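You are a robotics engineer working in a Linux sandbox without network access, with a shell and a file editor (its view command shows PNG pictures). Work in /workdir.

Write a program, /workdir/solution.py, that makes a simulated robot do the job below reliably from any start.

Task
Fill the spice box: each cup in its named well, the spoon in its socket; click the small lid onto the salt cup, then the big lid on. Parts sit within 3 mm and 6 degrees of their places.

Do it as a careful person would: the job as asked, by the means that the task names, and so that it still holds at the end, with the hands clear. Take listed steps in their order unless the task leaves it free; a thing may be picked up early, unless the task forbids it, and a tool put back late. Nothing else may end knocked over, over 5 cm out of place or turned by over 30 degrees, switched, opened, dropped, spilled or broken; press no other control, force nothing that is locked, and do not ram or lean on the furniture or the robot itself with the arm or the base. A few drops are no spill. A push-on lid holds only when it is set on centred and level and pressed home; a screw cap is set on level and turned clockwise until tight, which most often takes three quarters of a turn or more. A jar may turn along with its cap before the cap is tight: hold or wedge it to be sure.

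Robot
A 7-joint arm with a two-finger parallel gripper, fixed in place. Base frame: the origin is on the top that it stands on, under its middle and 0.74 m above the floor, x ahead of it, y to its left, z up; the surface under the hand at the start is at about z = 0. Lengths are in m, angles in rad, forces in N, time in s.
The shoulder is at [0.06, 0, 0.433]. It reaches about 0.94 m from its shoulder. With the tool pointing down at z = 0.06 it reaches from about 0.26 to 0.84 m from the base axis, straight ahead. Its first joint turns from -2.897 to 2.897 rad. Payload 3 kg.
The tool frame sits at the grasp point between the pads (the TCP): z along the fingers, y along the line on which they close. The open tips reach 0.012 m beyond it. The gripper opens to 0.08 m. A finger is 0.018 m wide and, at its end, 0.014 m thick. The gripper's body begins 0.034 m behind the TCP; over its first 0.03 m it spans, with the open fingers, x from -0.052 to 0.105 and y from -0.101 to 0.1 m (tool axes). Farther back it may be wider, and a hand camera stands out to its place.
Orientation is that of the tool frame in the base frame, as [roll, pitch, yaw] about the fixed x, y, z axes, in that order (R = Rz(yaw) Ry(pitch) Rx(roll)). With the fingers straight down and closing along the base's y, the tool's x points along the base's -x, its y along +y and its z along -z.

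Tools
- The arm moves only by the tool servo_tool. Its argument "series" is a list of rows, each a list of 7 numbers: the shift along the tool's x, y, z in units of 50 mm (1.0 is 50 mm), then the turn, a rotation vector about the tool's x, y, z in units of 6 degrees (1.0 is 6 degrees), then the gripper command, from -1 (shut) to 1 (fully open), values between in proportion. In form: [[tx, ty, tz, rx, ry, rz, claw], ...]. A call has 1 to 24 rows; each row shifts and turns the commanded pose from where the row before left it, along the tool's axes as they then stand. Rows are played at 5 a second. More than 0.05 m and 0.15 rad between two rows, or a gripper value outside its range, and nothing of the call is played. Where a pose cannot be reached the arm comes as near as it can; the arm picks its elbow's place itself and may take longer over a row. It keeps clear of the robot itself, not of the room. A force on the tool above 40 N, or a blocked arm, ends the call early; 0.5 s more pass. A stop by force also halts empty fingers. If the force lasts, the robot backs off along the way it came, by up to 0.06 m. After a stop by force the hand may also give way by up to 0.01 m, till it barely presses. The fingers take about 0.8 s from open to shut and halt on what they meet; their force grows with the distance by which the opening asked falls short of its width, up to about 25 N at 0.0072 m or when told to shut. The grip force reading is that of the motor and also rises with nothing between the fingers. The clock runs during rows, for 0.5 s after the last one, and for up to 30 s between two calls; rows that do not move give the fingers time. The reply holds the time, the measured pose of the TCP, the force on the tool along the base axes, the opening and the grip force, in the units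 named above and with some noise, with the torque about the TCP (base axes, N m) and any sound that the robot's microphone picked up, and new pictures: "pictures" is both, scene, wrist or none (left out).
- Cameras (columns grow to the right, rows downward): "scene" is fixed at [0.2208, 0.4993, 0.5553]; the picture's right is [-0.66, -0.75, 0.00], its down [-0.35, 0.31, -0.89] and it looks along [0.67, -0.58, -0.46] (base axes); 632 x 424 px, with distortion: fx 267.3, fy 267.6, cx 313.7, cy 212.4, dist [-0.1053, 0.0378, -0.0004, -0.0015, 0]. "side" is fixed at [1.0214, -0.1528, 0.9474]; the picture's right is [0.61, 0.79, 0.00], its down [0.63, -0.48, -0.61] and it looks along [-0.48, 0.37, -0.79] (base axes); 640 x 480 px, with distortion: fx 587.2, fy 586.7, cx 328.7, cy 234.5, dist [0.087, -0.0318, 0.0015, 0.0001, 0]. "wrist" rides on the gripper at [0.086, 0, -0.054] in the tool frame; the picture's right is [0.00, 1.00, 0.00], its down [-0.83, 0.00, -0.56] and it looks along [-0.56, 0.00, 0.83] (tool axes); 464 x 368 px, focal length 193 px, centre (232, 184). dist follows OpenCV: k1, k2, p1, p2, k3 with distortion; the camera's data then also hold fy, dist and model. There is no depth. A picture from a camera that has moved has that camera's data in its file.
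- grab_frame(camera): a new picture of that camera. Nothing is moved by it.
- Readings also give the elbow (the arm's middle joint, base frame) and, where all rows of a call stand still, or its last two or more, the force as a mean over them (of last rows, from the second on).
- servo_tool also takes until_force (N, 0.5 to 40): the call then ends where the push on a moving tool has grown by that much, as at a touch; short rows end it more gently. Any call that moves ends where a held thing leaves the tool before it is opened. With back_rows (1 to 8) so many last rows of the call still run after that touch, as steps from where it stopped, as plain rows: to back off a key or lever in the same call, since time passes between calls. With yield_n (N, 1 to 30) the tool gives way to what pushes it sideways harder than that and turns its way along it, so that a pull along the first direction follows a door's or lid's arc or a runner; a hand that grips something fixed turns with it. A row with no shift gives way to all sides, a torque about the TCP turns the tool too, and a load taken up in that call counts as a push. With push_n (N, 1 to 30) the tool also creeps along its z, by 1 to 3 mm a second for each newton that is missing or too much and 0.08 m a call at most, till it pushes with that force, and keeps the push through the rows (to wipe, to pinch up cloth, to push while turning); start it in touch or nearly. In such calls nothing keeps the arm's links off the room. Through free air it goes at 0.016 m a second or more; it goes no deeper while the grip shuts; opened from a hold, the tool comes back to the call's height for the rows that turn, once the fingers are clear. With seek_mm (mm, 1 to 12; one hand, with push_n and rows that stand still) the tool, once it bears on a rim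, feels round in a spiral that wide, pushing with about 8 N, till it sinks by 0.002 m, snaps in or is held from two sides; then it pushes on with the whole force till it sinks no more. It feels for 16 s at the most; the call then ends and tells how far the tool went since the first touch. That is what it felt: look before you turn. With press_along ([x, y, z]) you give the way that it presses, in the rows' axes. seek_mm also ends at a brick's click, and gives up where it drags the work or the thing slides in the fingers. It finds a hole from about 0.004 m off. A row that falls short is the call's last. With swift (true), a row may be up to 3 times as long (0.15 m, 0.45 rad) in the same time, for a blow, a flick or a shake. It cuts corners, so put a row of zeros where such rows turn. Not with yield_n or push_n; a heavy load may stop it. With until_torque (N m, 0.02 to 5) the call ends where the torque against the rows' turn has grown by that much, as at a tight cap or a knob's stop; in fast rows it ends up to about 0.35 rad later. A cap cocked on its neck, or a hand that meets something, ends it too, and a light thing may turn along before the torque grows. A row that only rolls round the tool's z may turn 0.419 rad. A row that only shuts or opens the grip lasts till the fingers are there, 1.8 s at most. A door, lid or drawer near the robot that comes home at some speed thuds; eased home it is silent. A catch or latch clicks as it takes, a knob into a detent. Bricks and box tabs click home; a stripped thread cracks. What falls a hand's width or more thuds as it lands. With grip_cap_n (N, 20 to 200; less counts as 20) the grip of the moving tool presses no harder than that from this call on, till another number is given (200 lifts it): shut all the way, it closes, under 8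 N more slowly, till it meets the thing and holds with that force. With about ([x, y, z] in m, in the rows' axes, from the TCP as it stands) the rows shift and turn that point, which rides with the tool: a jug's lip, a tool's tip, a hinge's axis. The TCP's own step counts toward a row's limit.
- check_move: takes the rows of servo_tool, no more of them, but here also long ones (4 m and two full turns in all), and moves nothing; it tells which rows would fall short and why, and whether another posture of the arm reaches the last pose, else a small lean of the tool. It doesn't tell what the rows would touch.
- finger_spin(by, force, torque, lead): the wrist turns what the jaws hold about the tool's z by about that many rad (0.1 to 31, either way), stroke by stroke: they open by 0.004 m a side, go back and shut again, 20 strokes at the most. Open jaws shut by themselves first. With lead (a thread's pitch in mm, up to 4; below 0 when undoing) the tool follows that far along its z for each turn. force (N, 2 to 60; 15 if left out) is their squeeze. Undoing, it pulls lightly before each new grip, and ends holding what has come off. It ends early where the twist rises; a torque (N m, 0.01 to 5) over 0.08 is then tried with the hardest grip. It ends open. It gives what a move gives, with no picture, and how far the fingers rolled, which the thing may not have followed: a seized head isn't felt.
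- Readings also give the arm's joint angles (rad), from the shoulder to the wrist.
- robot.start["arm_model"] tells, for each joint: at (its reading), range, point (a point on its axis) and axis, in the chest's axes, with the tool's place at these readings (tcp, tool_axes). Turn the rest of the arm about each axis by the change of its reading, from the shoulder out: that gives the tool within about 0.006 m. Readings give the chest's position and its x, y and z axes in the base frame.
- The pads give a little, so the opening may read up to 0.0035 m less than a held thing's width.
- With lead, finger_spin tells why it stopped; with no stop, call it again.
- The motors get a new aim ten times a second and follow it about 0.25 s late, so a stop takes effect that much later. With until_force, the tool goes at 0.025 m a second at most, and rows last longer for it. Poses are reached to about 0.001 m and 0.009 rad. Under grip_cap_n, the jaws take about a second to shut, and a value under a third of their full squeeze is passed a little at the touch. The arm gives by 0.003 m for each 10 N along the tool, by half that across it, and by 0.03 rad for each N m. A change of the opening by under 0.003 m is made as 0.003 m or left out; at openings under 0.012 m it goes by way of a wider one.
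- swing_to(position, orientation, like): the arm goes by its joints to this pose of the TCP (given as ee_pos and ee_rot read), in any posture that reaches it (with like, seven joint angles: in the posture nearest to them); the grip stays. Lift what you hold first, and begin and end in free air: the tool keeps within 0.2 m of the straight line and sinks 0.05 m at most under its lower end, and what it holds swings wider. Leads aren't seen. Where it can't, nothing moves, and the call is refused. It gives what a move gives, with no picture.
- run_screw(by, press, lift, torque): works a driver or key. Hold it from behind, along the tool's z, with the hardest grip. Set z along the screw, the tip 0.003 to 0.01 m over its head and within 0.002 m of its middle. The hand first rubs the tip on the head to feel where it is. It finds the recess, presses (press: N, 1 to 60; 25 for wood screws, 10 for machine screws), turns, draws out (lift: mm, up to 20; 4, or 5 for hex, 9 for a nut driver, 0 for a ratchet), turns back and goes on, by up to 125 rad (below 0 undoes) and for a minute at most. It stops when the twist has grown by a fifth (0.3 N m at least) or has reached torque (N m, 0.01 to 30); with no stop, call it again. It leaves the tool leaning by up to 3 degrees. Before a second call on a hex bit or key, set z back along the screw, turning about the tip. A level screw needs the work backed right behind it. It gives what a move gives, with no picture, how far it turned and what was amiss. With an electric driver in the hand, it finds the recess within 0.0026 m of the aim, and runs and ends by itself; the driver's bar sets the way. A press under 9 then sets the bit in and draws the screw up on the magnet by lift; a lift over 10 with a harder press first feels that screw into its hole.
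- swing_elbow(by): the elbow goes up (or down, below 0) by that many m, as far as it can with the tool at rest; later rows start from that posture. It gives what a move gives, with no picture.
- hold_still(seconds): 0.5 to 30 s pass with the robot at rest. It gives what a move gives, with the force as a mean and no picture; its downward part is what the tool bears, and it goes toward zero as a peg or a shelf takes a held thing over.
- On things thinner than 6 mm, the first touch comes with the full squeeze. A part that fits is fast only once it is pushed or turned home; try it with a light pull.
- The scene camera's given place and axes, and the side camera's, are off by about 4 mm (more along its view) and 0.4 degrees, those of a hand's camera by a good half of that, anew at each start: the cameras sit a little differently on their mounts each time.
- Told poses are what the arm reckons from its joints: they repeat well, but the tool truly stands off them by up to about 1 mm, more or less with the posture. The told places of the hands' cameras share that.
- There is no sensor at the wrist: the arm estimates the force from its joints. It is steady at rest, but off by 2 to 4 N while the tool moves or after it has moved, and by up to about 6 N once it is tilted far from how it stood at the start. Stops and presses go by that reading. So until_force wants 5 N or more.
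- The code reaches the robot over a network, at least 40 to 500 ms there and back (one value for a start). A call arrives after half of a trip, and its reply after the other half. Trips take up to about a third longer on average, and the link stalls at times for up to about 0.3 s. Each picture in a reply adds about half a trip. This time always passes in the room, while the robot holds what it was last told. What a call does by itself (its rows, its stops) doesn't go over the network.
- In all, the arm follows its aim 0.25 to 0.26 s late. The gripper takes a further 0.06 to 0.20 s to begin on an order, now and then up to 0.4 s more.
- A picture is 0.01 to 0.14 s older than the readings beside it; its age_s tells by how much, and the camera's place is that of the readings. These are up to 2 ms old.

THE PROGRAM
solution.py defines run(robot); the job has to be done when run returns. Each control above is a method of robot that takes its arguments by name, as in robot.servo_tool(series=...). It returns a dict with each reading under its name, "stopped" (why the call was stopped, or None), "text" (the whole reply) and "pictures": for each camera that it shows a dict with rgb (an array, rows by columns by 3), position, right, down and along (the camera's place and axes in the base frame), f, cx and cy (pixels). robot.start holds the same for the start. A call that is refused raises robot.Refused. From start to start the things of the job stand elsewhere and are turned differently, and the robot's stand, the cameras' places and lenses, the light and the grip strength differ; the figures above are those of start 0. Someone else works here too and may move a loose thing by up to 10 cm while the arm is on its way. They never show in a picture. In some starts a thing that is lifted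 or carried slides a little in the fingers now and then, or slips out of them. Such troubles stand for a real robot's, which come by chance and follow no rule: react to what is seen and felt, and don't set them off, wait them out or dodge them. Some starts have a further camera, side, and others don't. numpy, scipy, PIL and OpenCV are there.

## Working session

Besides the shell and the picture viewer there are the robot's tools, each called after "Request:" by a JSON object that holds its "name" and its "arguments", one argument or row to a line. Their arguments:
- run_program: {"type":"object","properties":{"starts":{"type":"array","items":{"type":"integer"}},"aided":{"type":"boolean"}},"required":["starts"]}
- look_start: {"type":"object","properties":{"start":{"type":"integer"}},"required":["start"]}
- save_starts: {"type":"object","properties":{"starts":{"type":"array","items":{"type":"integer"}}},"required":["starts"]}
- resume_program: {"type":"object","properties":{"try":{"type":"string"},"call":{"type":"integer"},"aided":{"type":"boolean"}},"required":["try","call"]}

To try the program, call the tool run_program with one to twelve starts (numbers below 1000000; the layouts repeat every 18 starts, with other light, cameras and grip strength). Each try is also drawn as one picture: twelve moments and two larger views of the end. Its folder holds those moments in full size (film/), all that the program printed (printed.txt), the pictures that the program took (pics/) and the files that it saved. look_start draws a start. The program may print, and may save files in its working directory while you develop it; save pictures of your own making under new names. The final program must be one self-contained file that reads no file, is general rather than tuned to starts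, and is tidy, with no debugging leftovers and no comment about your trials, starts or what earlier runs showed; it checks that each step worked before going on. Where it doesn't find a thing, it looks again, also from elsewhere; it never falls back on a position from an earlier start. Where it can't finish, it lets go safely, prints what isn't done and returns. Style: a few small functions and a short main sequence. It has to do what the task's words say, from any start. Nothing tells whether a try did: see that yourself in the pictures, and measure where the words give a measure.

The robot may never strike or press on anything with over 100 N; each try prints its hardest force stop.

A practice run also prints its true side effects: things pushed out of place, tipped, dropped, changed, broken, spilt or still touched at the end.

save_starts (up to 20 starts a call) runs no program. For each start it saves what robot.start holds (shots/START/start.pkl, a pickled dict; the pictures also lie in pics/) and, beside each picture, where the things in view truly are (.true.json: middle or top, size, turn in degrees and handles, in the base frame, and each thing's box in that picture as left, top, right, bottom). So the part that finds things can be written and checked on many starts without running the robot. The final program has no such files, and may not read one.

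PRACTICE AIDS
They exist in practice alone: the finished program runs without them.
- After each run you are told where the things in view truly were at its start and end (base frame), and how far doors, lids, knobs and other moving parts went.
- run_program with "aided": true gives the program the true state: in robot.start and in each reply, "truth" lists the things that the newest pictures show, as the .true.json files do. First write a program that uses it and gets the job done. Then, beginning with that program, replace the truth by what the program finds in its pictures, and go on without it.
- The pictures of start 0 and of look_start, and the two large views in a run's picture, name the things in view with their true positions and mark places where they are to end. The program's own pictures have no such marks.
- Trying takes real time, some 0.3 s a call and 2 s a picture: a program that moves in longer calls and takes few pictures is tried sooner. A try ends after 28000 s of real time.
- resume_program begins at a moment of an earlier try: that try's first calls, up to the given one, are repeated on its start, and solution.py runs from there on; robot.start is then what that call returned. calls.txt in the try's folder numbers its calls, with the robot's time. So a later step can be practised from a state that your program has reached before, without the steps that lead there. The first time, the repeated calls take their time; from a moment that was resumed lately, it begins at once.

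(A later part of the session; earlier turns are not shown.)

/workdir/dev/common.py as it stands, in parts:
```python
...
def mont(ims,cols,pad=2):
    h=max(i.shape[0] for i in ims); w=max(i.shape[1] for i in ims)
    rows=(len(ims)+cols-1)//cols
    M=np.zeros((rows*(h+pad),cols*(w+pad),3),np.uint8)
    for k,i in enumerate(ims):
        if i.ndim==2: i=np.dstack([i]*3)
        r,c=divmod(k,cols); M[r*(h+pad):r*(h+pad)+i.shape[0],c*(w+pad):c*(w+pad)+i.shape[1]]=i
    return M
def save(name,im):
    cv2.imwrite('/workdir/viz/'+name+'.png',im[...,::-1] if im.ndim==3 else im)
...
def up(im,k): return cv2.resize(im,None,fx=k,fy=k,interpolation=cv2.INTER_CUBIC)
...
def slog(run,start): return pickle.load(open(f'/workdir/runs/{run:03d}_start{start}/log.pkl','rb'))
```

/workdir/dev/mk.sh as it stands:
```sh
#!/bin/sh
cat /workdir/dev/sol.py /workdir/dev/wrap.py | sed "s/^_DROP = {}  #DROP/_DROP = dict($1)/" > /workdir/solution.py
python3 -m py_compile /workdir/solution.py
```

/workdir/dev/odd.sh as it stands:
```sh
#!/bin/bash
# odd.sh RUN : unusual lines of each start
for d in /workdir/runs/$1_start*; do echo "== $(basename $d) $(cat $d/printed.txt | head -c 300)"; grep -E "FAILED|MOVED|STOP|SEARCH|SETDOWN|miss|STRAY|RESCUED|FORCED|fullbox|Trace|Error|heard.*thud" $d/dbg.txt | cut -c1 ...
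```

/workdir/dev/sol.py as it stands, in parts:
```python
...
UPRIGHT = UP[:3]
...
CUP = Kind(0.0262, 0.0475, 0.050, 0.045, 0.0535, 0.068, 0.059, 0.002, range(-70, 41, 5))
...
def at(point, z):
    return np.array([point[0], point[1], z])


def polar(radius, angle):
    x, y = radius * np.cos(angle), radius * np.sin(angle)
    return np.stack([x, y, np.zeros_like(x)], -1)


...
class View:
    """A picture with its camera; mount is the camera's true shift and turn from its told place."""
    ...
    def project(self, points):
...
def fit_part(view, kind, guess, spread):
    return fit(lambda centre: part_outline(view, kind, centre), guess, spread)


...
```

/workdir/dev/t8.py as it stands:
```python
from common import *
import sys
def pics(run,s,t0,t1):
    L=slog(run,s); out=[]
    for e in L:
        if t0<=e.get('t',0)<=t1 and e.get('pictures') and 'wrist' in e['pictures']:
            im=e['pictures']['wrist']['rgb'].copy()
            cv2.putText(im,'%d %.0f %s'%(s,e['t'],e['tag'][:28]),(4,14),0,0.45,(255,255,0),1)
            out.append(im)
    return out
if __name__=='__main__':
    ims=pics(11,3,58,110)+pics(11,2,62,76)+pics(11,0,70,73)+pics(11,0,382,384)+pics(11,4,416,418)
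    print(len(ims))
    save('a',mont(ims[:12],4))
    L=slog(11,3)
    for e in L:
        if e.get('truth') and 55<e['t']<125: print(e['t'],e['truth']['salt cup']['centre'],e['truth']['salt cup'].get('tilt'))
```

```bash
cd /workdir; dev/odd.sh 015 120
```

```text
== 015_start1 
 134.8     poke miss [1.  0.2 8.9]
 138.1     poke miss [0.6 0.1 9.5]
 199.1     poke miss [0.4 1.  9.5]
 202.4     poke miss [0.6 0.5 8. ]
 298.7   fullbox
== 015_start11 
  36.6   SEARCH fennel [ 0.2043 -0.0273  0.0475]
 164.9     poke miss [0.9 0.8 8.9]
 229.8   SETDOWN [0.3949 0.0229 0.0486] h+40 t+35 r0.336
 248.9     poke miss [ 2.1  0.7 15.3]
 251.6     poke miss [ 2.4  1.6 15.3]
 325.4   fullbox
== 015_start13 
  45.9   SEARCH spoon [0.5261 0.3039 0.028 ]
  70.9     poke miss [-0.8  1.2  9.9]
  74.5     poke miss [-0.8  0.8 10.7]
 216.7   MOVED fennel cup [0.813, 0.285, 0.026] [0.754, 0.306, 0.026]
 219.2   MOVED fennel cup [0.754, 0.306, 0.026] [0.735, 0.313, 0.026]
 223.4   pick FAILED [0.8116 0.2838 0.047 ] h+163 t-20 r0.803 off None q [ 0.1  1.2  0.3  1.2 -0.8  0.5 -2.4]
 279.5   STOP stopped in row 7: the held thing left the tool; the commanded pose is now the measured one [0.68, 0.3682, 
 306.5   STRAY mustard score 0.83 [0.7233 0.3575 0.0429] lean 4 true [0.725, 0.359, 0.026] 0
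 306.5   RESCUED mustard False
 378.6   in_place FAILED sup 0.91 [0.339, 0.219, 0.034] 0
 420.2   fullbox
== 015_start14 
 316.6   MOVED big lid [0.853, -0.262, 0.024] [0.838, -0.257, 0.024]
 332.3   fullbox
 350.7   STOP stopped in row 4: the held thing left the tool; the commanded pose is now the measured one [0.8061, -0.248
 377.9   STRAY big lid score 0.48 [ 0.8249 -0.2358  0.0259] lean 2 true [0.824, -0.238, 0.024] 0
 377.9   RESCUED big lid False
 399.2   fullbox
 412.7   STOP stopped in row 4: the held thing left the tool; the commanded pose is now the measured one [0.77, -0.2448,
 434.9   STRAY big lid score 0.49 [ 0.8143 -0.2367  0.025 ] lean 2 true [0.815, -0.239, 0.024] 0
 434.9   RESCUED big lid False
 455.3   fullbox
 473.8     poke miss [-0.8 -0.2 13.7]
 477.2     poke miss [ 0.6  0.2 14.4]
== 015_start16 
  35.0   SEARCH fennel [ 0.1961 -0.1232  0.0475]
  40.6   MOVED salt cup [0.324, -0.12, 0.026] [0.311, -0.092, 0.026]
  44.5   pick FAILED [ 0.3242 -0.1199  0.0449] h+18 t+0 r0.290 off None q [-2.3 -0.7  2.3  2.7  1.8  0.5 -1.5]
 241.0     poke miss [-0.3 -0.1  8.3]
 310.0   fullbox
== 015_start4 
  54.6     poke miss [ 0.3 -0.   8.8]
 146.1     poke miss [0.1 0.  9.3]
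 181.8     poke miss [-0.7  0.1  8.9]
 184.9     poke miss [0.2 0.5 8.6]
 188.0     poke miss [ 0.1  0.7 10.2]
 191.1     poke miss [ 0.3 -0.1 10.1]
 250.7     poke miss [0.8 0.7 9.4]
 253.8     poke miss [1.2 0.5 9. ]
 257.0     poke miss [0.6 0.3 9. ]
 260.1     poke miss [0.9 1.4 9. ]
 263.2     poke miss [ 1.7  1.1 10.2]
 332.2   fullbox
== 015_start6 
  41.5   SEARCH fennel [ 0.2093 -0.0327  0.0475]
 268.9   SETDOWN [0.395  0.0221 0.0481] h+31 t+30 r0.336
 387.0   MOVED big lid [0.782, 0.448, 0.024] [0.759, 0.434, 0.024]
 401.4   fullbox
== 015_start9 
  39.6   SEARCH fennel [ 0.1845 -0.0766  0.0475]
 258.5   SETDOWN [ 0.3782 -0.0642  0.0496] h+17 t-45 r0.325
 350.6   fullbox
 357.8   MOVED big lid [0.728, 0.422, 0.024] [0.768, 0.365, 0.025]
 360.5   MOVED big lid [0.768, 0.365, 0.025] [0.777, 0.354, 0.024]
 364.9   pick FAILED [0.7273 0.421  0.0446] h+19 t+15 r0.789 off None q [ 0.5  1.1  0.   1.3  0.2  0.5 -0.5]
 375.6   fullbox
```

```bash
cd /workdir; awk '$1>215 && $1<265' runs/015_start11/dbg.txt | cut -c1-150; echo; awk '$1>310' runs/015_start14/dbg.txt | grep -v resync| cut -c1-150; dev/mk.sh "cup=0.45"
```

```text
 219.3   pick ok [ 0.2074 -0.0299  0.0486] h+170 t+35 r0.150 off [1.  0.  0.1] q [-1.3  0.6  0.7  2.8 -0.9  0.7 -2.4]
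 229.8   SETDOWN [0.3949 0.0229 0.0486] h+40 t+35 r0.336
 233.5 PART fennel [0.3985 0.0253 0.0473] err [0.5 0.3] sup 1.00
 241.4   pick ok [0.3985 0.0253 0.0448] h+15 t+0 r0.339 off [-2.2  0.   2. ] q [-1.6  1.4  1.1  2.7 -1.9  1.2  0.7]
 245.3   box ok [0.5228 0.3134] 49.27 err [-0.2  0.4] sup 0.75
 248.9     poke miss [ 2.1  0.7 15.3]
 251.6     poke miss [ 2.4  1.6 15.3]
 255.3     poke ok [ 1.   0.5 -0.1]
 257.5   seat ok [0.4793 0.2638 0.047 ] h+17 t+0 r0.495
 260.1   box ok [0.5224 0.3138] 48.70 err [-0.6 -0.2] sup 0.84
 260.1   in_place ok sup 1.00 [0.478, 0.263, 0.028] 0

 316.6   MOVED big lid [0.853, -0.262, 0.024] [0.838, -0.257, 0.024]
 328.7   drawn r 0.825
 332.3   box ok [ 0.5589 -0.2575] 56.80 err [0.9 0.5] sup 0.91
 332.3   fullbox
 340.6 PART big lid [ 0.8388 -0.2571  0.02  ] err [ 0.8 -0.1] sup 0.94
 349.3   pick ok [ 0.8388 -0.2571  0.0462] h+165 t-30 r0.820 off [  0.8   0.  -26.3] q [-0.7  1.3  0.6  1.2 -1.4  0.5 -2.1]
 350.7   STOP stopped in row 4: the held thing left the tool; the commanded pose is now the measured one [0.8061, -0.2483, 0.1238]
 377.9   STRAY big lid score 0.48 [ 0.8249 -0.2358  0.0259] lean 2 true [0.824, -0.238, 0.024] 0
 377.9   RESCUED big lid False
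 394.9   drawn r 0.800
 399.2   box ok [ 0.5588 -0.2577] 56.91 err [0.8 0.3] sup 0.87
 399.2   fullbox
 403.3 PART big lid [ 0.82   -0.2375  0.0259] err [-4.   0.5] sup 1.00
 411.2   pick ok [ 0.82   -0.2375  0.0505] h+9 t+15 r0.796 off [  0.2   0.  -25.5] q [-0.7  1.2  0.5  1.2 -0.7  0.6  0.2]
 412.7   STOP stopped in row 4: the held thing left the tool; the commanded pose is now the measured one [0.77, -0.2448, 0.1256]
 434.9   STRAY big lid score 0.49 [ 0.8143 -0.2367  0.025 ] lean 2 true [0.815, -0.239, 0.024] 0
 434.9   RESCUED big lid False
 451.0   drawn r 0.791
 455.3   box ok [ 0.5589 -0.2576] 56.87 err [0.9 0.4] sup 0.92
 455.3   fullbox
 459.5 PART big lid [ 0.8119 -0.2386  0.025 ] err [-3.1  0.4] sup 1.00
 467.8   pick ok [ 0.8119 -0.2386  0.0496] h+19 t+15 r0.789 off [  0.3   0.  -24.6] q [-0.7  1.2  0.5  1.2 -0.6  0.6 -0.1]
 473.8     poke miss [-0.8 -0.2 13.7]
 477.2     poke miss [ 0.6  0.2 14.4]
 480.9   heard snap
 482.3     poke ok [-0.7 -0.3  9. ]
 485.2   seat ok [ 0.5589 -0.2576  0.0886] h+19 t+15 r0.562
 487.9   in_place ok sup 1.00 [0.56, -0.256, 0.068] 0
```

Request:
{"name": "run_program", "arguments": {
  "starts": [7,8,12,15,3,5],
  "aided": true
}}

```text
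start 7: the program ran to its end; ended at 286 s after 104 calls; force stops 0; side effects: none; picture: runs/016_start7/film.png
truly, at the start (base frame, m): spice box middle [0.505, -0.258, 0.027], turned -1.0 degrees; salt cup middle [0.093, -0.358, 0.026], turned -2.0 degrees; turmeric cup middle [0.267, -0.269, 0.026], turned -2.0 degrees; mustard cup middle [0.008, -0.355, 0.026], turned -2.0 degrees; lentils cup middle [0.182, -0.266, 0.026], turned -2.0 degrees; fennel cup middle [0.012, -0.259, 0.026], turned -2.0 degrees; chilli cup middle [0.097, -0.262, 0.026], turned -2.0 degrees; cumin cup middle [0.178, -0.362, 0.026], turned -2.0 degrees; spice spoon middle [0.315, -0.319, 0.032], turned -2.0 degrees; small lid middle [0.263, -0.367, 0.015], turned -2.0 degrees; big lid middle [0.77, -0.272, 0.024], turned -9.0 degrees
truly, at the end (base frame, m): spice box middle [0.505, -0.258, 0.027], turned -1.0 degrees; salt cup middle [0.194, -0.411, 0.041], turned 18.0 degrees; turmeric cup middle [0.267, -0.269, 0.026], turned -2.0 degrees; mustard cup middle [0.008, -0.355, 0.026], turned -2.0 degrees; lentils cup middle [0.182, -0.266, 0.026], turned -2.0 degrees; fennel cup middle [0.012, -0.259, 0.026], turned -2.0 degrees; chilli cup middle [0.097, -0.262, 0.026], turned -2.0 degrees; cumin cup middle [0.178, -0.361, 0.026], turned -2.0 degrees; spice spoon middle [0.315, -0.319, 0.032], turned -2.0 degrees; small lid middle [0.266, -0.368, 0.015], turned -3.0 degrees; big lid middle [0.77, -0.272, 0.024], turned -9.0 degrees; blue tray middle [0.15, -0.312, 0.014], turned -2.0 degrees
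Stopped: the salt is out of the hand's reach. Not in place: salt, turmeric, mustard, lentils, fennel, chilli, cumin, spoon, small lid, big lid.

start 8: the program ran to its end; ended at 403 s after 203 calls; force stops 0; side effects: none; picture: runs/016_start8/film.png
truly, at the start (base frame, m): spice box middle [0.563, 0.141, 0.027], turned 41.0 degrees; salt cup middle [0.334, -0.179, 0.026], turned 45.0 degrees; turmeric cup middle [0.387, 0.009, 0.026], turned 45.0 degrees; mustard cup middle [0.274, -0.239, 0.026], turned 45.0 degrees; lentils cup middle [0.327, -0.051, 0.026], turned 45.0 degrees; fennel cup middle [0.207, -0.171, 0.026], turned 45.0 degrees; chilli cup middle [0.267, -0.111, 0.026], turned 45.0 degrees; cumin cup middle [0.395, -0.119, 0.026], turned 45.0 degrees; spice spoon middle [0.456, 0.011, 0.032], turned 45.0 degrees; small lid middle [0.456, -0.06, 0.015], turned 45.0 degrees; big lid middle [0.73, 0.324, 0.024], turned 47.0 degrees; blue tray middle [0.339, -0.106, 0.014], turned 45.0 degrees
truly, at the end (base frame, m): spice box middle [0.562, 0.141, 0.027], turned 41.0 degrees; salt cup middle [0.563, 0.141, 0.028], turned 95.0 degrees; turmeric cup middle [0.612, 0.186, 0.028], turned 60.0 degrees; mustard cup middle [0.549, 0.207, 0.028], turned 115.0 degrees; lentils cup middle [0.498, 0.163, 0.028], turned 75.0 degrees; fennel cup middle [0.512, 0.096, 0.028], turned 90.0 degrees; chilli cup middle [0.576, 0.075, 0.028], turned 115.0 degrees; cumin cup middle [0.626, 0.12, 0.028], turned 90.0 degrees; spice spoon middle [0.505, 0.205, 0.034], turned 42.0 degrees; small lid middle [0.563, 0.141, 0.053], turned 70.0 degrees; big lid middle [0.562, 0.141, 0.068], turned 31.0 degrees; blue tray middle [0.339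, -0.106, 0.014], turned 45.0 degrees

start 12: the program ran to its end; ended at 415 s after 168 calls; force stops 0; side effects: none; picture: runs/016_start12/film.png
truly, at the start (base frame, m): spice box middle [0.316, 0.278, 0.027], turned -159.0 degrees; salt cup middle [0.724, 0.356, 0.026], turned 174.0 degrees; turmeric cup middle [0.545, 0.277, 0.026], turned 174.0 degrees; mustard cup middle [0.808, 0.347, 0.026], turned 174.0 degrees; lentils cup middle [0.629, 0.269, 0.026], turned 174.0 degrees; fennel cup middle [0.799, 0.252, 0.026], turned 174.0 degrees; chilli cup middle [0.714, 0.26, 0.026], turned 174.0 degrees; cumin cup middle [0.639, 0.364, 0.026], turned 174.0 degrees; spice spoon middle [0.5, 0.33, 0.032], turned 174.0 degrees; small lid middle [0.555, 0.375, 0.015], turned 174.0 degrees; big lid middle [0.023, 0.31, 0.024], turned 173.0 degrees
truly, at the end (base frame, m): spice box middle [0.317, 0.278, 0.027], turned -159.0 degrees; salt cup middle [0.316, 0.278, 0.028], turned -165.0 degrees; turmeric cup middle [0.254, 0.253, 0.028], turned -108.0 degrees; mustard cup middle [0.808, 0.347, 0.026], turned 174.0 degrees; lentils cup middle [0.369, 0.236, 0.028], turned -176.0 degrees; fennel cup middle [0.604, 0.309, 0.026], turned -175.0 degrees; chilli cup middle [0.327, 0.344, 0.028], turned -155.0 degrees; cumin cup middle [0.264, 0.319, 0.028], turned -161.0 degrees; spice spoon middle [0.5, 0.33, 0.032], turned 174.0 degrees; small lid middle [0.555, 0.375, 0.015], turned 174.0 degrees; big lid middle [0.023, 0.31, 0.024], turned 173.0 degrees; blue tray middle [0.664, 0.313, 0.014], turned 174.0 degrees
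Stopped: the fennel is out of the hand's reach. Not in place: mustard, fennel, spoon, small lid, big lid.

start 15: the program ran to its end; ended at 158 s after 61 calls; force stops 0; side effects: none; picture: runs/016_start15/film.png
truly, at the start (base frame, m): spice box middle [0.26, 0.492, 0.027], turned 91.0 degrees; salt cup middle [0.363, 0.11, 0.026], turned 90.0 degrees; turmeric cup middle [0.267, 0.28, 0.026], turned 90.0 degrees; mustard cup middle [0.363, 0.025, 0.026], turned 90.0 degrees; lentils cup middle [0.267, 0.195, 0.026], turned 90.0 degrees; fennel cup middle [0.267, 0.025, 0.026], turned 90.0 degrees; chilli cup middle [0.267, 0.11, 0.026], turned 90.0 degrees; cumin cup middle [0.363, 0.195, 0.026], turned 90.0 degrees; spice spoon middle [0.315, 0.33, 0.032], turned 90.0 degrees; small lid middle [0.365, 0.28, 0.015], turned 90.0 degrees; big lid middle [0.289, 0.76, 0.024], turned 106.0 degrees; blue tray middle [0.315, 0.165, 0.014], turned 90.0 degrees
truly, at the end (base frame, m): spice box middle [0.26, 0.492, 0.027], turned 91.0 degrees; salt cup middle [0.394, 0.244, 0.035], turned 135.0 degrees; turmeric cup middle [0.267, 0.28, 0.026], turned 90.0 degrees; mustard cup middle [0.363, 0.025, 0.026], turned 90.0 degrees; lentils cup middle [0.267, 0.195, 0.026], turned 90.0 degrees; fennel cup middle [0.267, 0.025, 0.026], turned 90.0 degrees; chilli cup middle [0.267, 0.11, 0.026], turned 90.0 degrees; cumin cup middle [0.363, 0.195, 0.026], turned 89.0 degrees; spice spoon middle [0.315, 0.33, 0.032], turned 90.0 degrees; small lid middle [0.365, 0.28, 0.015], turned 90.0 degrees; big lid middle [0.289, 0.76, 0.024], turned 106.0 degrees; blue tray middle [0.315, 0.165, 0.014], turned 90.0 degrees
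Stopped: the salt is out of the hand's reach. Not in place: salt, turmeric, mustard, lentils, fennel, chilli, cumin, spoon, small lid, big lid.

start 3: the program ran to its end; ended at 414 s after 142 calls; force stops 1, the hardest at 40 N; side effects: none; picture: runs/016_start3/film.png
truly, at the start (base frame, m): spice box middle [0.35, 0.04, 0.027], turned 140.0 degrees; salt cup middle [0.705, -0.188, 0.026], turned 131.0 degrees; turmeric cup middle [0.521, -0.124, 0.026], turned 131.0 degrees; mustard cup middle [0.761, -0.252, 0.026], turned 131.0 degrees; lentils cup middle [0.577, -0.188, 0.026], turned 131.0 degrees; fennel cup middle [0.689, -0.316, 0.026], turned 131.0 degrees; chilli cup middle [0.633, -0.252, 0.026], turned 131.0 degrees; cumin cup middle [0.649, -0.125, 0.026], turned 131.0 degrees; spice spoon middle [0.524, -0.055, 0.032], turned 131.0 degrees; small lid middle [0.594, -0.059, 0.015], turned 131.0 degrees; big lid middle [0.165, 0.271, 0.024], turned 123.0 degrees
truly, at the end (base frame, m): spice box middle [0.35, 0.039, 0.027], turned 139.0 degrees; salt cup middle [0.35, 0.039, 0.028], turned 160.0 degrees; turmeric cup middle [0.521, -0.124, 0.026], turned 132.0 degrees; mustard cup middle [0.761, -0.252, 0.026], turned 131.0 degrees; lentils cup middle [0.463, -0.112, 0.037], turned 97.0 degrees; fennel cup middle [0.689, -0.316, 0.026], turned 131.0 degrees; chilli cup middle [0.633, -0.252, 0.026], turned 131.0 degrees; cumin cup middle [0.649, -0.125, 0.026], turned 131.0 degrees; spice spoon middle [0.524, -0.055, 0.032], turned 131.0 degrees; small lid middle [0.594, -0.059, 0.015], turned 131.0 degrees; big lid middle [0.165, 0.271, 0.024], turned 123.0 degrees; blue tray middle [0.632, -0.179, 0.014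], turned 131.0 degrees
Stopped: the lentils is out of the hand's reach. Not in place: turmeric, mustard, lentils, fennel, chilli, cumin, spoon, small lid, big lid.

start 5: the program ran to its end; ended at 527 s after 191 calls; force stops 1, the hardest at 40 N; side effects: none; picture: runs/016_start5/film.png
truly, at the start (base frame, m): spice box middle [0.254, 0.505, 0.027], turned 95.0 degrees; salt cup middle [0.363, 0.11, 0.026], turned 90.0 degrees; turmeric cup middle [0.267, 0.28, 0.026], turned 90.0 degrees; mustard cup middle [0.363, 0.025, 0.026], turned 90.0 degrees; lentils cup middle [0.267, 0.195, 0.026], turned 90.0 degrees; fennel cup middle [0.267, 0.025, 0.026], turned 90.0 degrees; chilli cup middle [0.267, 0.11, 0.026], turned 90.0 degrees; cumin cup middle [0.363, 0.195, 0.026], turned 90.0 degrees; spice spoon middle [0.315, 0.33, 0.032], turned 90.0 degrees; small lid middle [0.365, 0.28, 0.015], turned 90.0 degrees; big lid middle [0.285, 0.781, 0.024], turned 93.0 degrees; blue tray middle [0.315, 0.165, 0.014], turned 90.0 degrees
truly, at the end (base frame, m): spice box middle [0.255, 0.508, 0.027], turned 95.0 degrees; salt cup middle [0.391, 0.251, 0.035], turned 94.0 degrees; turmeric cup middle [0.267, 0.28, 0.026], turned 90.0 degrees; mustard cup middle [0.363, 0.025, 0.026], turned 90.0 degrees; lentils cup middle [0.267, 0.195, 0.026], turned 90.0 degrees; fennel cup middle [0.267, 0.025, 0.026], turned 90.0 degrees; chilli cup middle [0.267, 0.11, 0.026], turned 90.0 degrees; cumin cup middle [0.363, 0.194, 0.026], turned 89.0 degrees; spice spoon middle [0.315, 0.33, 0.032], turned 90.0 degrees; small lid middle [0.365, 0.28, 0.015], turned 90.0 degrees; big lid middle [0.285, 0.781, 0.024], turned 93.0 degrees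; blue tray middle [0.315, 0.165, 0.014], turned 90.0 degrees
Stopped: the salt does not go into its place. Not in place: salt, turmeric, mustard, lentils, fennel, chilli, cumin, spoon, small lid, big lid.
```

```bash
cd /workdir; dev/odd.sh 016 130 | grep -v "poke miss"
```

```text
== 016_start12 Stopped: the fennel is out of the hand's reach. Not in place: mustard, fennel, spoon, small lid, big lid.
  79.8   FORCED drop at row 12 of 13
  89.9   fullbox
 114.0   STRAY turmeric score 0.78 [0.2531 0.2538 0.0421] lean 14 true [0.254, 0.254, 0.028] 0
 135.1   pick FAILED [0.2531 0.2534 0.0407] h-1 t+0 r0.319 off None q [-1.2 -0.6  2.5  2.7  1.7  0.4 -1.2]
 138.1   fullbox
 157.4   STRAY turmeric score 0.80 [0.254  0.2528 0.0419] lean 16 true [0.254, 0.253, 0.028] 0
 189.3   MOVED turmeric cup [0.547, 0.28, 0.032] [0.552, 0.285, 0.026]
 190.6   SETDOWN [0.5449 0.2762 0.0454] h+17 t+5 r0.558
 190.6   RESCUED turmeric False
 330.3   FORCED drop at row 8 of 17
 340.4   fullbox
 359.2   STRAY fennel score 0.62 [0.3829 0.3032 0.0244] lean 14 true [0.604, 0.309, 0.026] 0
 381.6   pick FAILED [0.3829 0.3032 0.0245] h-22 t-13 r0.443 off None q [0.7 0.5 0.  2.3 0.1 0.5 0.2]
 384.6   fullbox
 403.3   STRAY fennel score 0.64 [0.3804 0.3031 0.024 ] lean 24 true [0.604, 0.309, 0.026] 0
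== 016_start15 Stopped: the salt is out of the hand's reach. Not in place: salt, turmeric, mustard, lentils, fennel, chilli, cumin, spoon, small lid, big lid.
  46.3   STOP stopped in row 9: the held thing left the tool; the commanded pose is now the measured one [0.3708, 0.2791, 0.1256]
  66.8   STRAY salt score 0.53 [0.4128 0.1686 0.0337] lean 87 true [0.394, 0.244, 0.035] 77
  84.5   pick FAILED [0.4053 0.1686 0.0333] h+145 t+27 r0.384 off None q [-0.1  0.6  0.4  2.3 -0.1  0.7 -2.6]
 107.5   STRAY salt score 0.52 [0.4152 0.1576 0.0243] lean 93 true [0.394, 0.244, 0.035] 77
 124.8   pick FAILED [0.4077 0.1575 0.0247] h+152 t+28 r0.382 off None q [ 0.7  0.6 -0.3  2.3  0.5  0.8 -3.2]
 147.8   STRAY salt score 0.53 [0.4155 0.1426 0.0244] lean 86 true [0.394, 0.244, 0.035] 77
== 016_start3 Stopped: the lentils is out of the hand's reach. Not in place: turmeric, mustard, lentils, fennel, chilli, cumin, spoon, small lid, big lid.
  86.5   FORCED drop at row 6 of 13
  97.5   fullbox
 122.2   STRAY lentils score 0.65 [ 0.3382 -0.0257  0.024 ] lean 30 true [0.463, -0.112, 0.037] 59
 143.1   pick FAILED [ 0.3385 -0.0256  0.0246] h+30 t+1 r0.280 off None q [-0.7  0.5  0.2  2.7 -1.9  0.1  1. ]
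 147.1   fullbox
 168.7   STRAY lentils score 0.64 [ 0.3377 -0.0262  0.024 ] lean 21 true [0.463, -0.112, 0.037] 59
 190.0   pick FAILED [ 0.3376 -0.0263  0.0236] h+30 t-1 r0.279 off None q [-0.3  0.5 -0.1  2.7 -1.8 -0.   1. ]
 193.6   fullbox
 215.2   STRAY lentils score 0.63 [ 0.3376 -0.0265  0.0243] lean 18 true [0.463, -0.112, 0.037] 59
 236.0   pick FAILED [ 0.3373 -0.0266  0.0234] h+35 t-3 r0.279 off None q [-0.2  0.4 -0.2  2.8 -1.5 -0.   0.6]
 239.5   fullbox
 261.4   STRAY lentils score 0.63 [ 0.3375 -0.0262  0.0241] lean 24 true [0.463, -0.112, 0.037] 59
 281.2   pick FAILED [ 0.3374 -0.0263  0.0237] h+70 t-2 r0.279 off None q [-0.2  0.5 -0.2  2.7 -1.9 -0.1  0.4]
 284.8   fullbox
 308.5   STRAY lentils score 0.63 [ 0.3381 -0.0262  0.0244] lean 22 true [0.463, -0.112, 0.037] 59
 325.1   STOP stopped in row 12: the force on the tool passed its limit at 40 N (the readings are from a [0.3381, -0.0273, 0.0425]
 327.6   pick FAILED [ 0.338  -0.0261  0.024 ] h+100 t-0 r0.279 off None q [ 0.3  0.5 -0.6  2.9 -1.1 -0.3 -0.8]
 331.2   fullbox
 355.9   STRAY lentils score 0.64 [ 0.3367 -0.0271  0.024 ] lean 23 true [0.463, -0.112, 0.037] 59
 375.3   pick FAILED [ 0.3366 -0.0273  0.0236] h+85 t-2 r0.278 off None q [-0.6  0.4  0.2  2.7 -1.8  0.1  0. ]
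 379.1   fullbox
 403.1   STRAY lentils score 0.61 [ 0.3372 -0.0278  0.0241] lean 18 true [0.463, -0.112, 0.037] 59
== 016_start5 Stopped: the salt does not go into its place. Not in place: salt, turmeric, mustard, lentils, fennel, chilli, cumin, spoon, small lid, big lid.
  46.9   FORCED drop at row 7 of 19
  55.8   fullbox
  74.9   STRAY salt score 0.63 [0.3095 0.5357 0.0241] lean 50 true [0.391, 0.251, 0.035] 25
  94.2   pick FAILED [0.3084 0.5414 0.0194] h+35 t+0 r0.596 off None q [ 0.5  0.9  0.6  1.9 -0.9  0.6 -0. ]
  97.2   fullbox
 116.8   STRAY salt score 0.68 [0.2006 0.5316 0.0242] lean 15 true [0.391, 0.251, 0.035] 25
 135.3   pick FAILED [0.2009 0.5313 0.0228] h+105 t-0 r0.550 off None q [ 0.4  0.9  0.8  2.1 -1.2  0.7 -1.1]
 138.3   fullbox
 160.7   STRAY salt score 0.63 [0.302  0.5432 0.0254] lean 46 true [0.391, 0.251, 0.035] 25
 184.6   pick FAILED [0.3073 0.5444 0.0202] h-41 t+15 r0.598 off None q [ 1.   0.7  0.1  2.  -1.   0.3  1.6]
 187.4   fullbox
 204.9   STRAY salt score 0.66 [0.2003 0.5316 0.024 ] lean 17 true [0.391, 0.251, 0.035] 25
 225.2   pick FAILED [0.2004 0.5311 0.0221] h-5 t-10 r0.549 off None q [ 0.7  0.9  0.6  2.  -0.7  0.8  0.5]
 228.2   fullbox
 246.8   STRAY salt score 0.64 [0.3024 0.5424 0.024 ] lean 17 true [0.391, 0.251, 0.035] 25
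 264.0   pick FAILED [0.3023 0.5421 0.0231] h+154 t-0 r0.594 off None q [ 0.3  1.1  0.9  1.9 -1.2  0.8 -2. ]
 266.9   fullbox
 290.7   STRAY salt score 0.68 [0.2003 0.5318 0.024 ] lean 17 true [0.391, 0.251, 0.035] 25
 309.5   pick FAILED [0.2005 0.5316 0.0231] h+75 t+0 r0.550 off None q [ 0.5  0.9  0.7  2.1 -1.1  0.6 -0.6]
 312.4   fullbox
 334.0   STRAY salt score 0.63 [0.1942 0.5311 0.0241] lean 21 true [0.391, 0.251, 0.035] 25
 354.5   pick FAILED [0.1938 0.5308 0.0227] h-11 t-9 r0.547 off None q [ 0.7  0.9  0.6  2.  -0.7  0.7  0.6]
 357.4   fullbox
 375.7   STRAY salt score 0.62 [0.3021 0.5426 0.0242] lean 48 true [0.391, 0.251, 0.035] 25
 398.0   STOP stopped in row 14: the force on the tool passed its limit at 40 N (the readings are from a [0.3012, 0.5411, 0.0328]
 400.1   pick FAILED [0.3077 0.5436 0.0192] h-55 t+23 r0.597 off None q [ 1.4  0.7 -0.2  2.1 -0.9  0.3  1.9]
 403.0   fullbox
 420.1   STRAY salt score 0.65 [0.2008 0.5319 0.024 ] lean 50 true [0.391, 0.251, 0.035] 25
 437.8   pick FAILED [0.1951 0.5321 0.0192] h+99 t+10 r0.549 off None q [ 0.6  0.8  0.6  2.1 -0.7  0.5 -1.4]
 440.8   fullbox
 463.0   STRAY salt score 0.62 [0.3026 0.5424 0.0241] lean 15 true [0.391, 0.251, 0.035] 25
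 486.0   pick FAILED [0.3023 0.5421 0.0227] h-56 t-1 r0.594 off None q [ 1.   0.7  0.1  2.  -0.2  0.4  1.1]
 489.0   fullbox
 506.0   STRAY salt score 0.68 [0.2005 0.5338 0.0242] lean 12 true [0.391, 0.251, 0.035] 25
 525.8   pick FAILED [0.201  0.5335 0.0217] h-0 t-2 r0.552 off None q [ 1.1  0.7  0.2  2.1 -0.4  0.4  0.3]
== 016_start7 Stopped: the salt is out of the hand's reach. Not in place: salt, turmeric, mustard, lentils, fennel, chilli, cumin, spoon, small lid, big lid.
  46.4   FORCED drop at row 5 of 18
  54.8   fullbox
  73.1   STRAY salt score 0.65 [ 0.268  -0.3667  0.03  ] lean 14 true [0.181, -0.379, 0.07] 0
  94.8   pick FAILED [ 0.2678 -0.3668  0.0291] h+50 t+3 r0.422 off None q [-1.3  0.5  0.1  2.6 -0.3  0.  -0.7]
 114.1   STRAY salt score 0.56 [ 0.2627 -0.3669  0.0305] lean 0 true [0.194, -0.411, 0.041] 72
 138.3   pick FAILED [ 0.2627 -0.3669  0.028 ] h-30 t+0 r0.419 off None q [-0.9  0.5 -0.1  2.6  0.5  0.1  0.2]
 155.4   STRAY salt score 0.56 [ 0.2934 -0.2253  0.025 ] lean 65 true [0.194, -0.411, 0.041] 71
 178.9   pick FAILED [ 0.2934 -0.2321  0.0219] h-56 t+5 r0.329 off None q [-0.8  0.5  0.3  2.8  0.9 -0.3  0.3]
 195.6   STRAY salt score 0.57 [ 0.2674 -0.3559  0.0252] lean 54 true [0.194, -0.411, 0.041] 71
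 220.4   pick FAILED [ 0.266  -0.3618  0.0208] h-45 t-1 r0.416 off None q [-0.1  0.7 -0.7  2.5  1.4  0.5 -0.2]
 236.9   STRAY salt score 0.57 [ 0.2925 -0.2241  0.0242] lean 68 true [0.194, -0.411, 0.041] 71
 259.7   pick FAILED [ 0.2923 -0.2311  0.0214] h-56 t+7 r0.328 off None q [ 0.2  0.6 -0.5  2.6  1.9  0.2 -0.4]
 276.2   STRAY salt score 0.57 [ 0.2702 -0.3572  0.0248] lean 54 true [0.194, -0.411, 0.041] 71
== 016_start8 
  50.0   FORCED drop at row 1 of 17
  74.5   STRAY salt score 0.80 [ 0.3341 -0.1774  0.0475] lean 3 true [0.333, -0.178, 0.026] 0
  74.5   RESCUED salt False
 355.7   fullbox
 362.3   MOVED big lid [0.73, 0.324, 0.024] [0.684, 0.337, 0.024]
 364.9   MOVED big lid [0.684, 0.337, 0.024] [0.643, 0.348, 0.024]
 368.9   pick FAILED [0.7298 0.3242 0.043 ] h+16 t+0 r0.744 off None q [ 0.4  1.1  0.1  1.2 -0.1  0.8 -0.2]
 378.1   fullbox
```

```bash
cd /workdir/dev; python3 - <<'E'
from t8 import *
ims=pics(16,15,47,67)+pics(16,7,95,115)+pics(16,5,56,75)
print(len(ims)); save('a',mont([i[:300] for i in ims[:12]],4))
E
```

```text
12
```

View /workdir/viz/a.png

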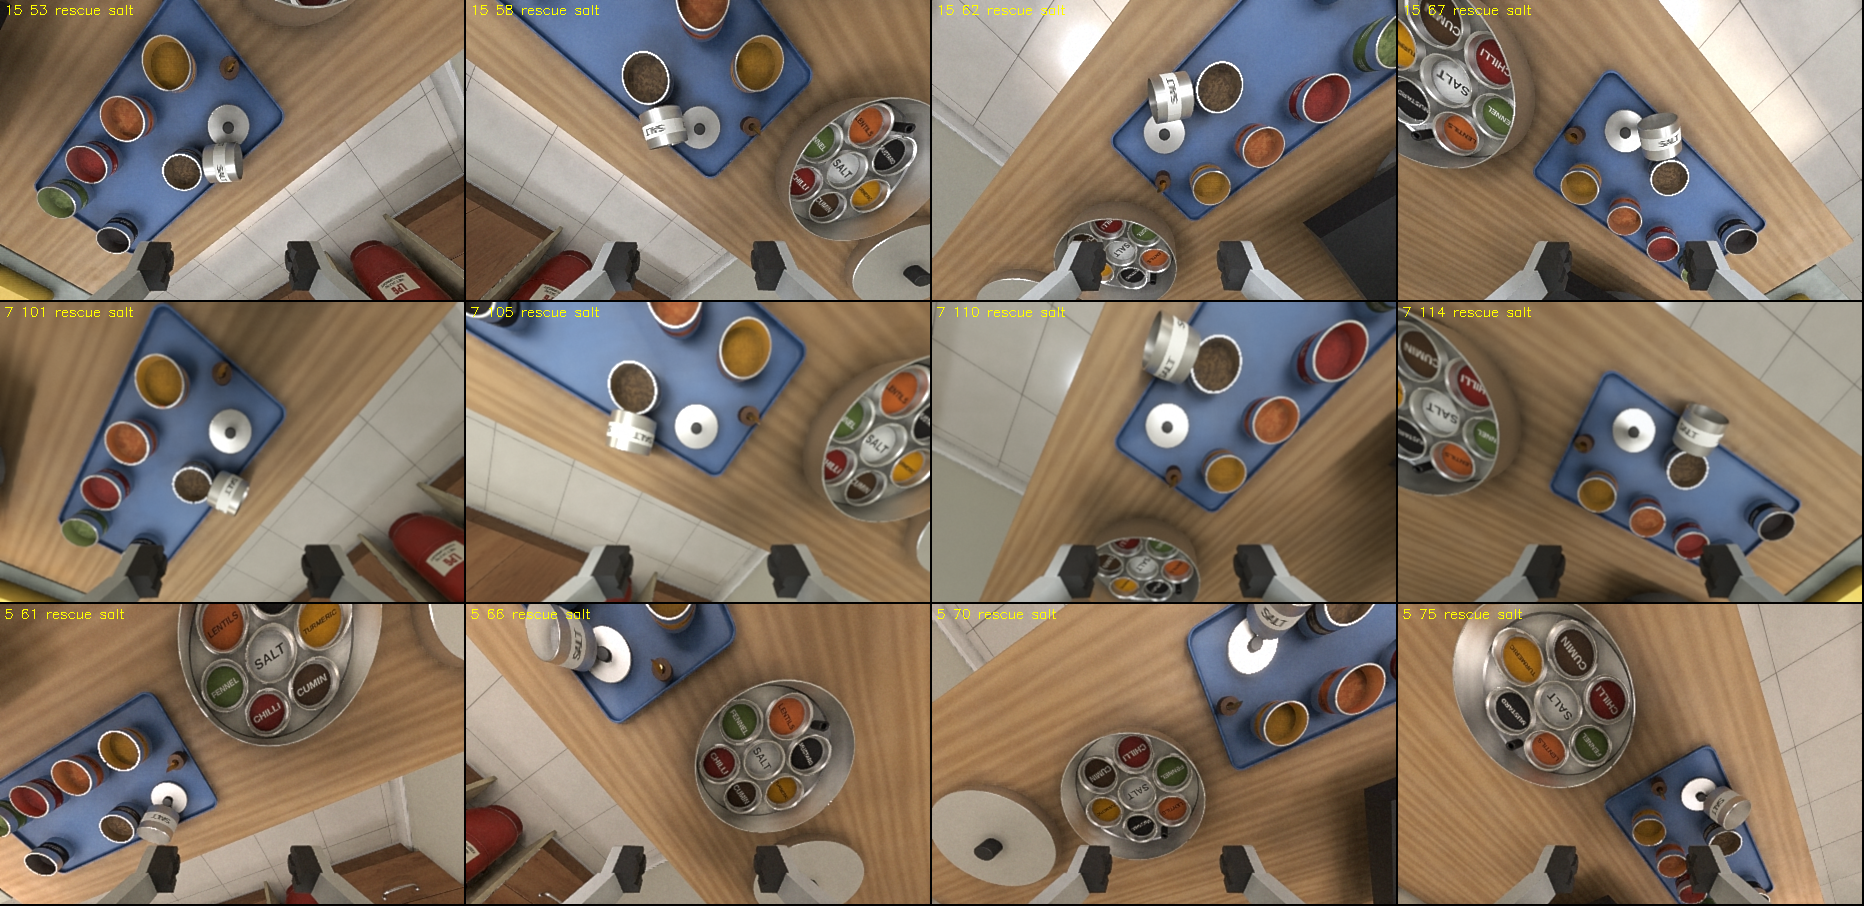

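```bash
cd /workdir/dev; python3 - <<'E'
from common import *
from sol import *
ims=[]
for run,s,t0,t1,n in [(16,15,47,67,'salt cup'),(16,5,56,75,'salt cup'),(16,3,98,123,'lentils cup')]:
    for e in slog(run,s):
        if t0<=e.get('t',0)<=t1 and e.get('pictures') and 'wrist' in e['pictures']:
            v=View(e['pictures']['wrist'],e['mount']); T=e['truth'][n]
            uv=v.project(np.array([T['centre']]))[0]
            im=cv2.getRectSubPix(e['pictures']['wrist']['rgb'],(80,80),tuple(map(float,uv)))
            ims.append(up(im,3.5))
    print(T)
save('a',mont(ims,4))
E
```

```text
{'name': 'salt cup', 'centre': [0.394, 0.244, 0.035], 'size': [0.054, 0.054, 0.044], 'yaw': 136.0, 'tilt': 77, 'foot_top_z': [-0.007, 0.077]}
{'name': 'salt cup', 'centre': [0.391, 0.251, 0.035], 'size': [0.054, 0.054, 0.044], 'yaw': 94.0, 'tilt': 25, 'foot_top_z': [-0.001, 0.071]}
{'name': 'lentils cup', 'centre': [0.463, -0.112, 0.037], 'size': [0.054, 0.054, 0.044], 'yaw': 97.0, 'tilt': 59, 'foot_top_z': [-0.005, 0.08]}
```

View /workdir/viz/a.png

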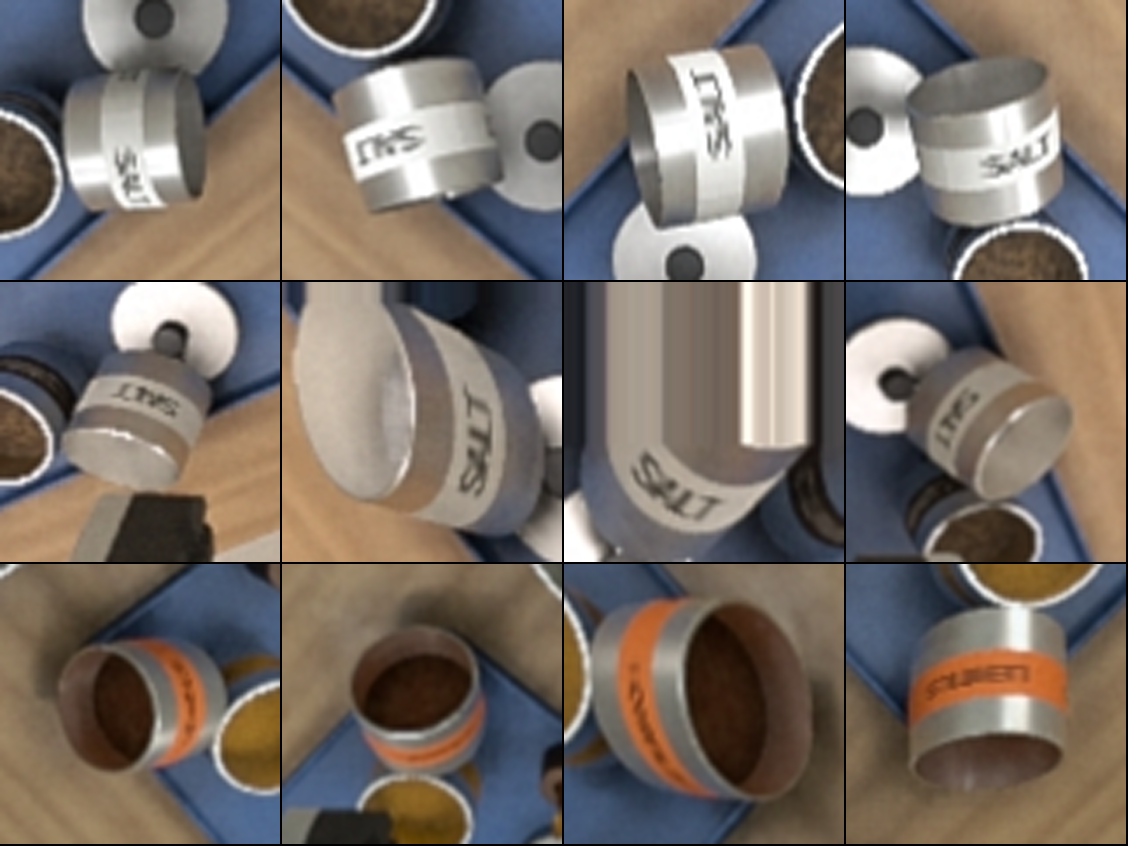

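```bash
cd /workdir/dev; python3 - <<'E'
from common import *
from sol import *
ims=[]
for run,s in [(15,1),(15,9),(15,4),(16,8)]:
    L=slog(run,s); best=[]
    for e in L:
        if e.get('pictures') and 'wrist' in e['pictures'] and e.get('truth') and 'where' in e and e['t']>30:
            v=View(e['pictures']['wrist'],e['mount'],235)
            for n in ('chilli','lentils','fennel','turmeric'):
                if n in e['placed'] or e.get('held'): continue
                c=np.array(e['truth'][n+' cup']['centre']); d=v.place-c
                if c[2]>0.027: continue
                uv=v.project(c[None])[0]
                if 40<uv[0]<420 and 40<uv[1]<200: best.append((np.hypot(*d[:2])/np.linalg.norm(d)**2,n,c,v))
    best.sort(key=lambda b:-b[0])
    for b in best[:3]:
        _,n,c,v=b; c2,_=fit_part(v,CUP,at(c,0.0475),[0.002,0.002,0.0001]); d=v.place-c; a=np.arctan2(d[1],d[0])
        zs=np.arange(0.056,-0.004,-0.0002); ang=a+np.linspace(-1.2,1.2,130)
        P=at(c2,0)+polar(0.027,ang)[None]+zs[:,None,None]*UPRIGHT
        im=cv2.remap(v.picture['rgb'],v.project(P).astype(np.float32),None,cv2.INTER_CUBIC)
        for z in range(0,56,4): im[int((0.056-z/1000)/0.0002)-1,60:70]=(255,255,0) if z%20==0 else (0,255,255)
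        ims.append(im)
save('a',mont(ims,12))
E
```

```text
(no output)
```

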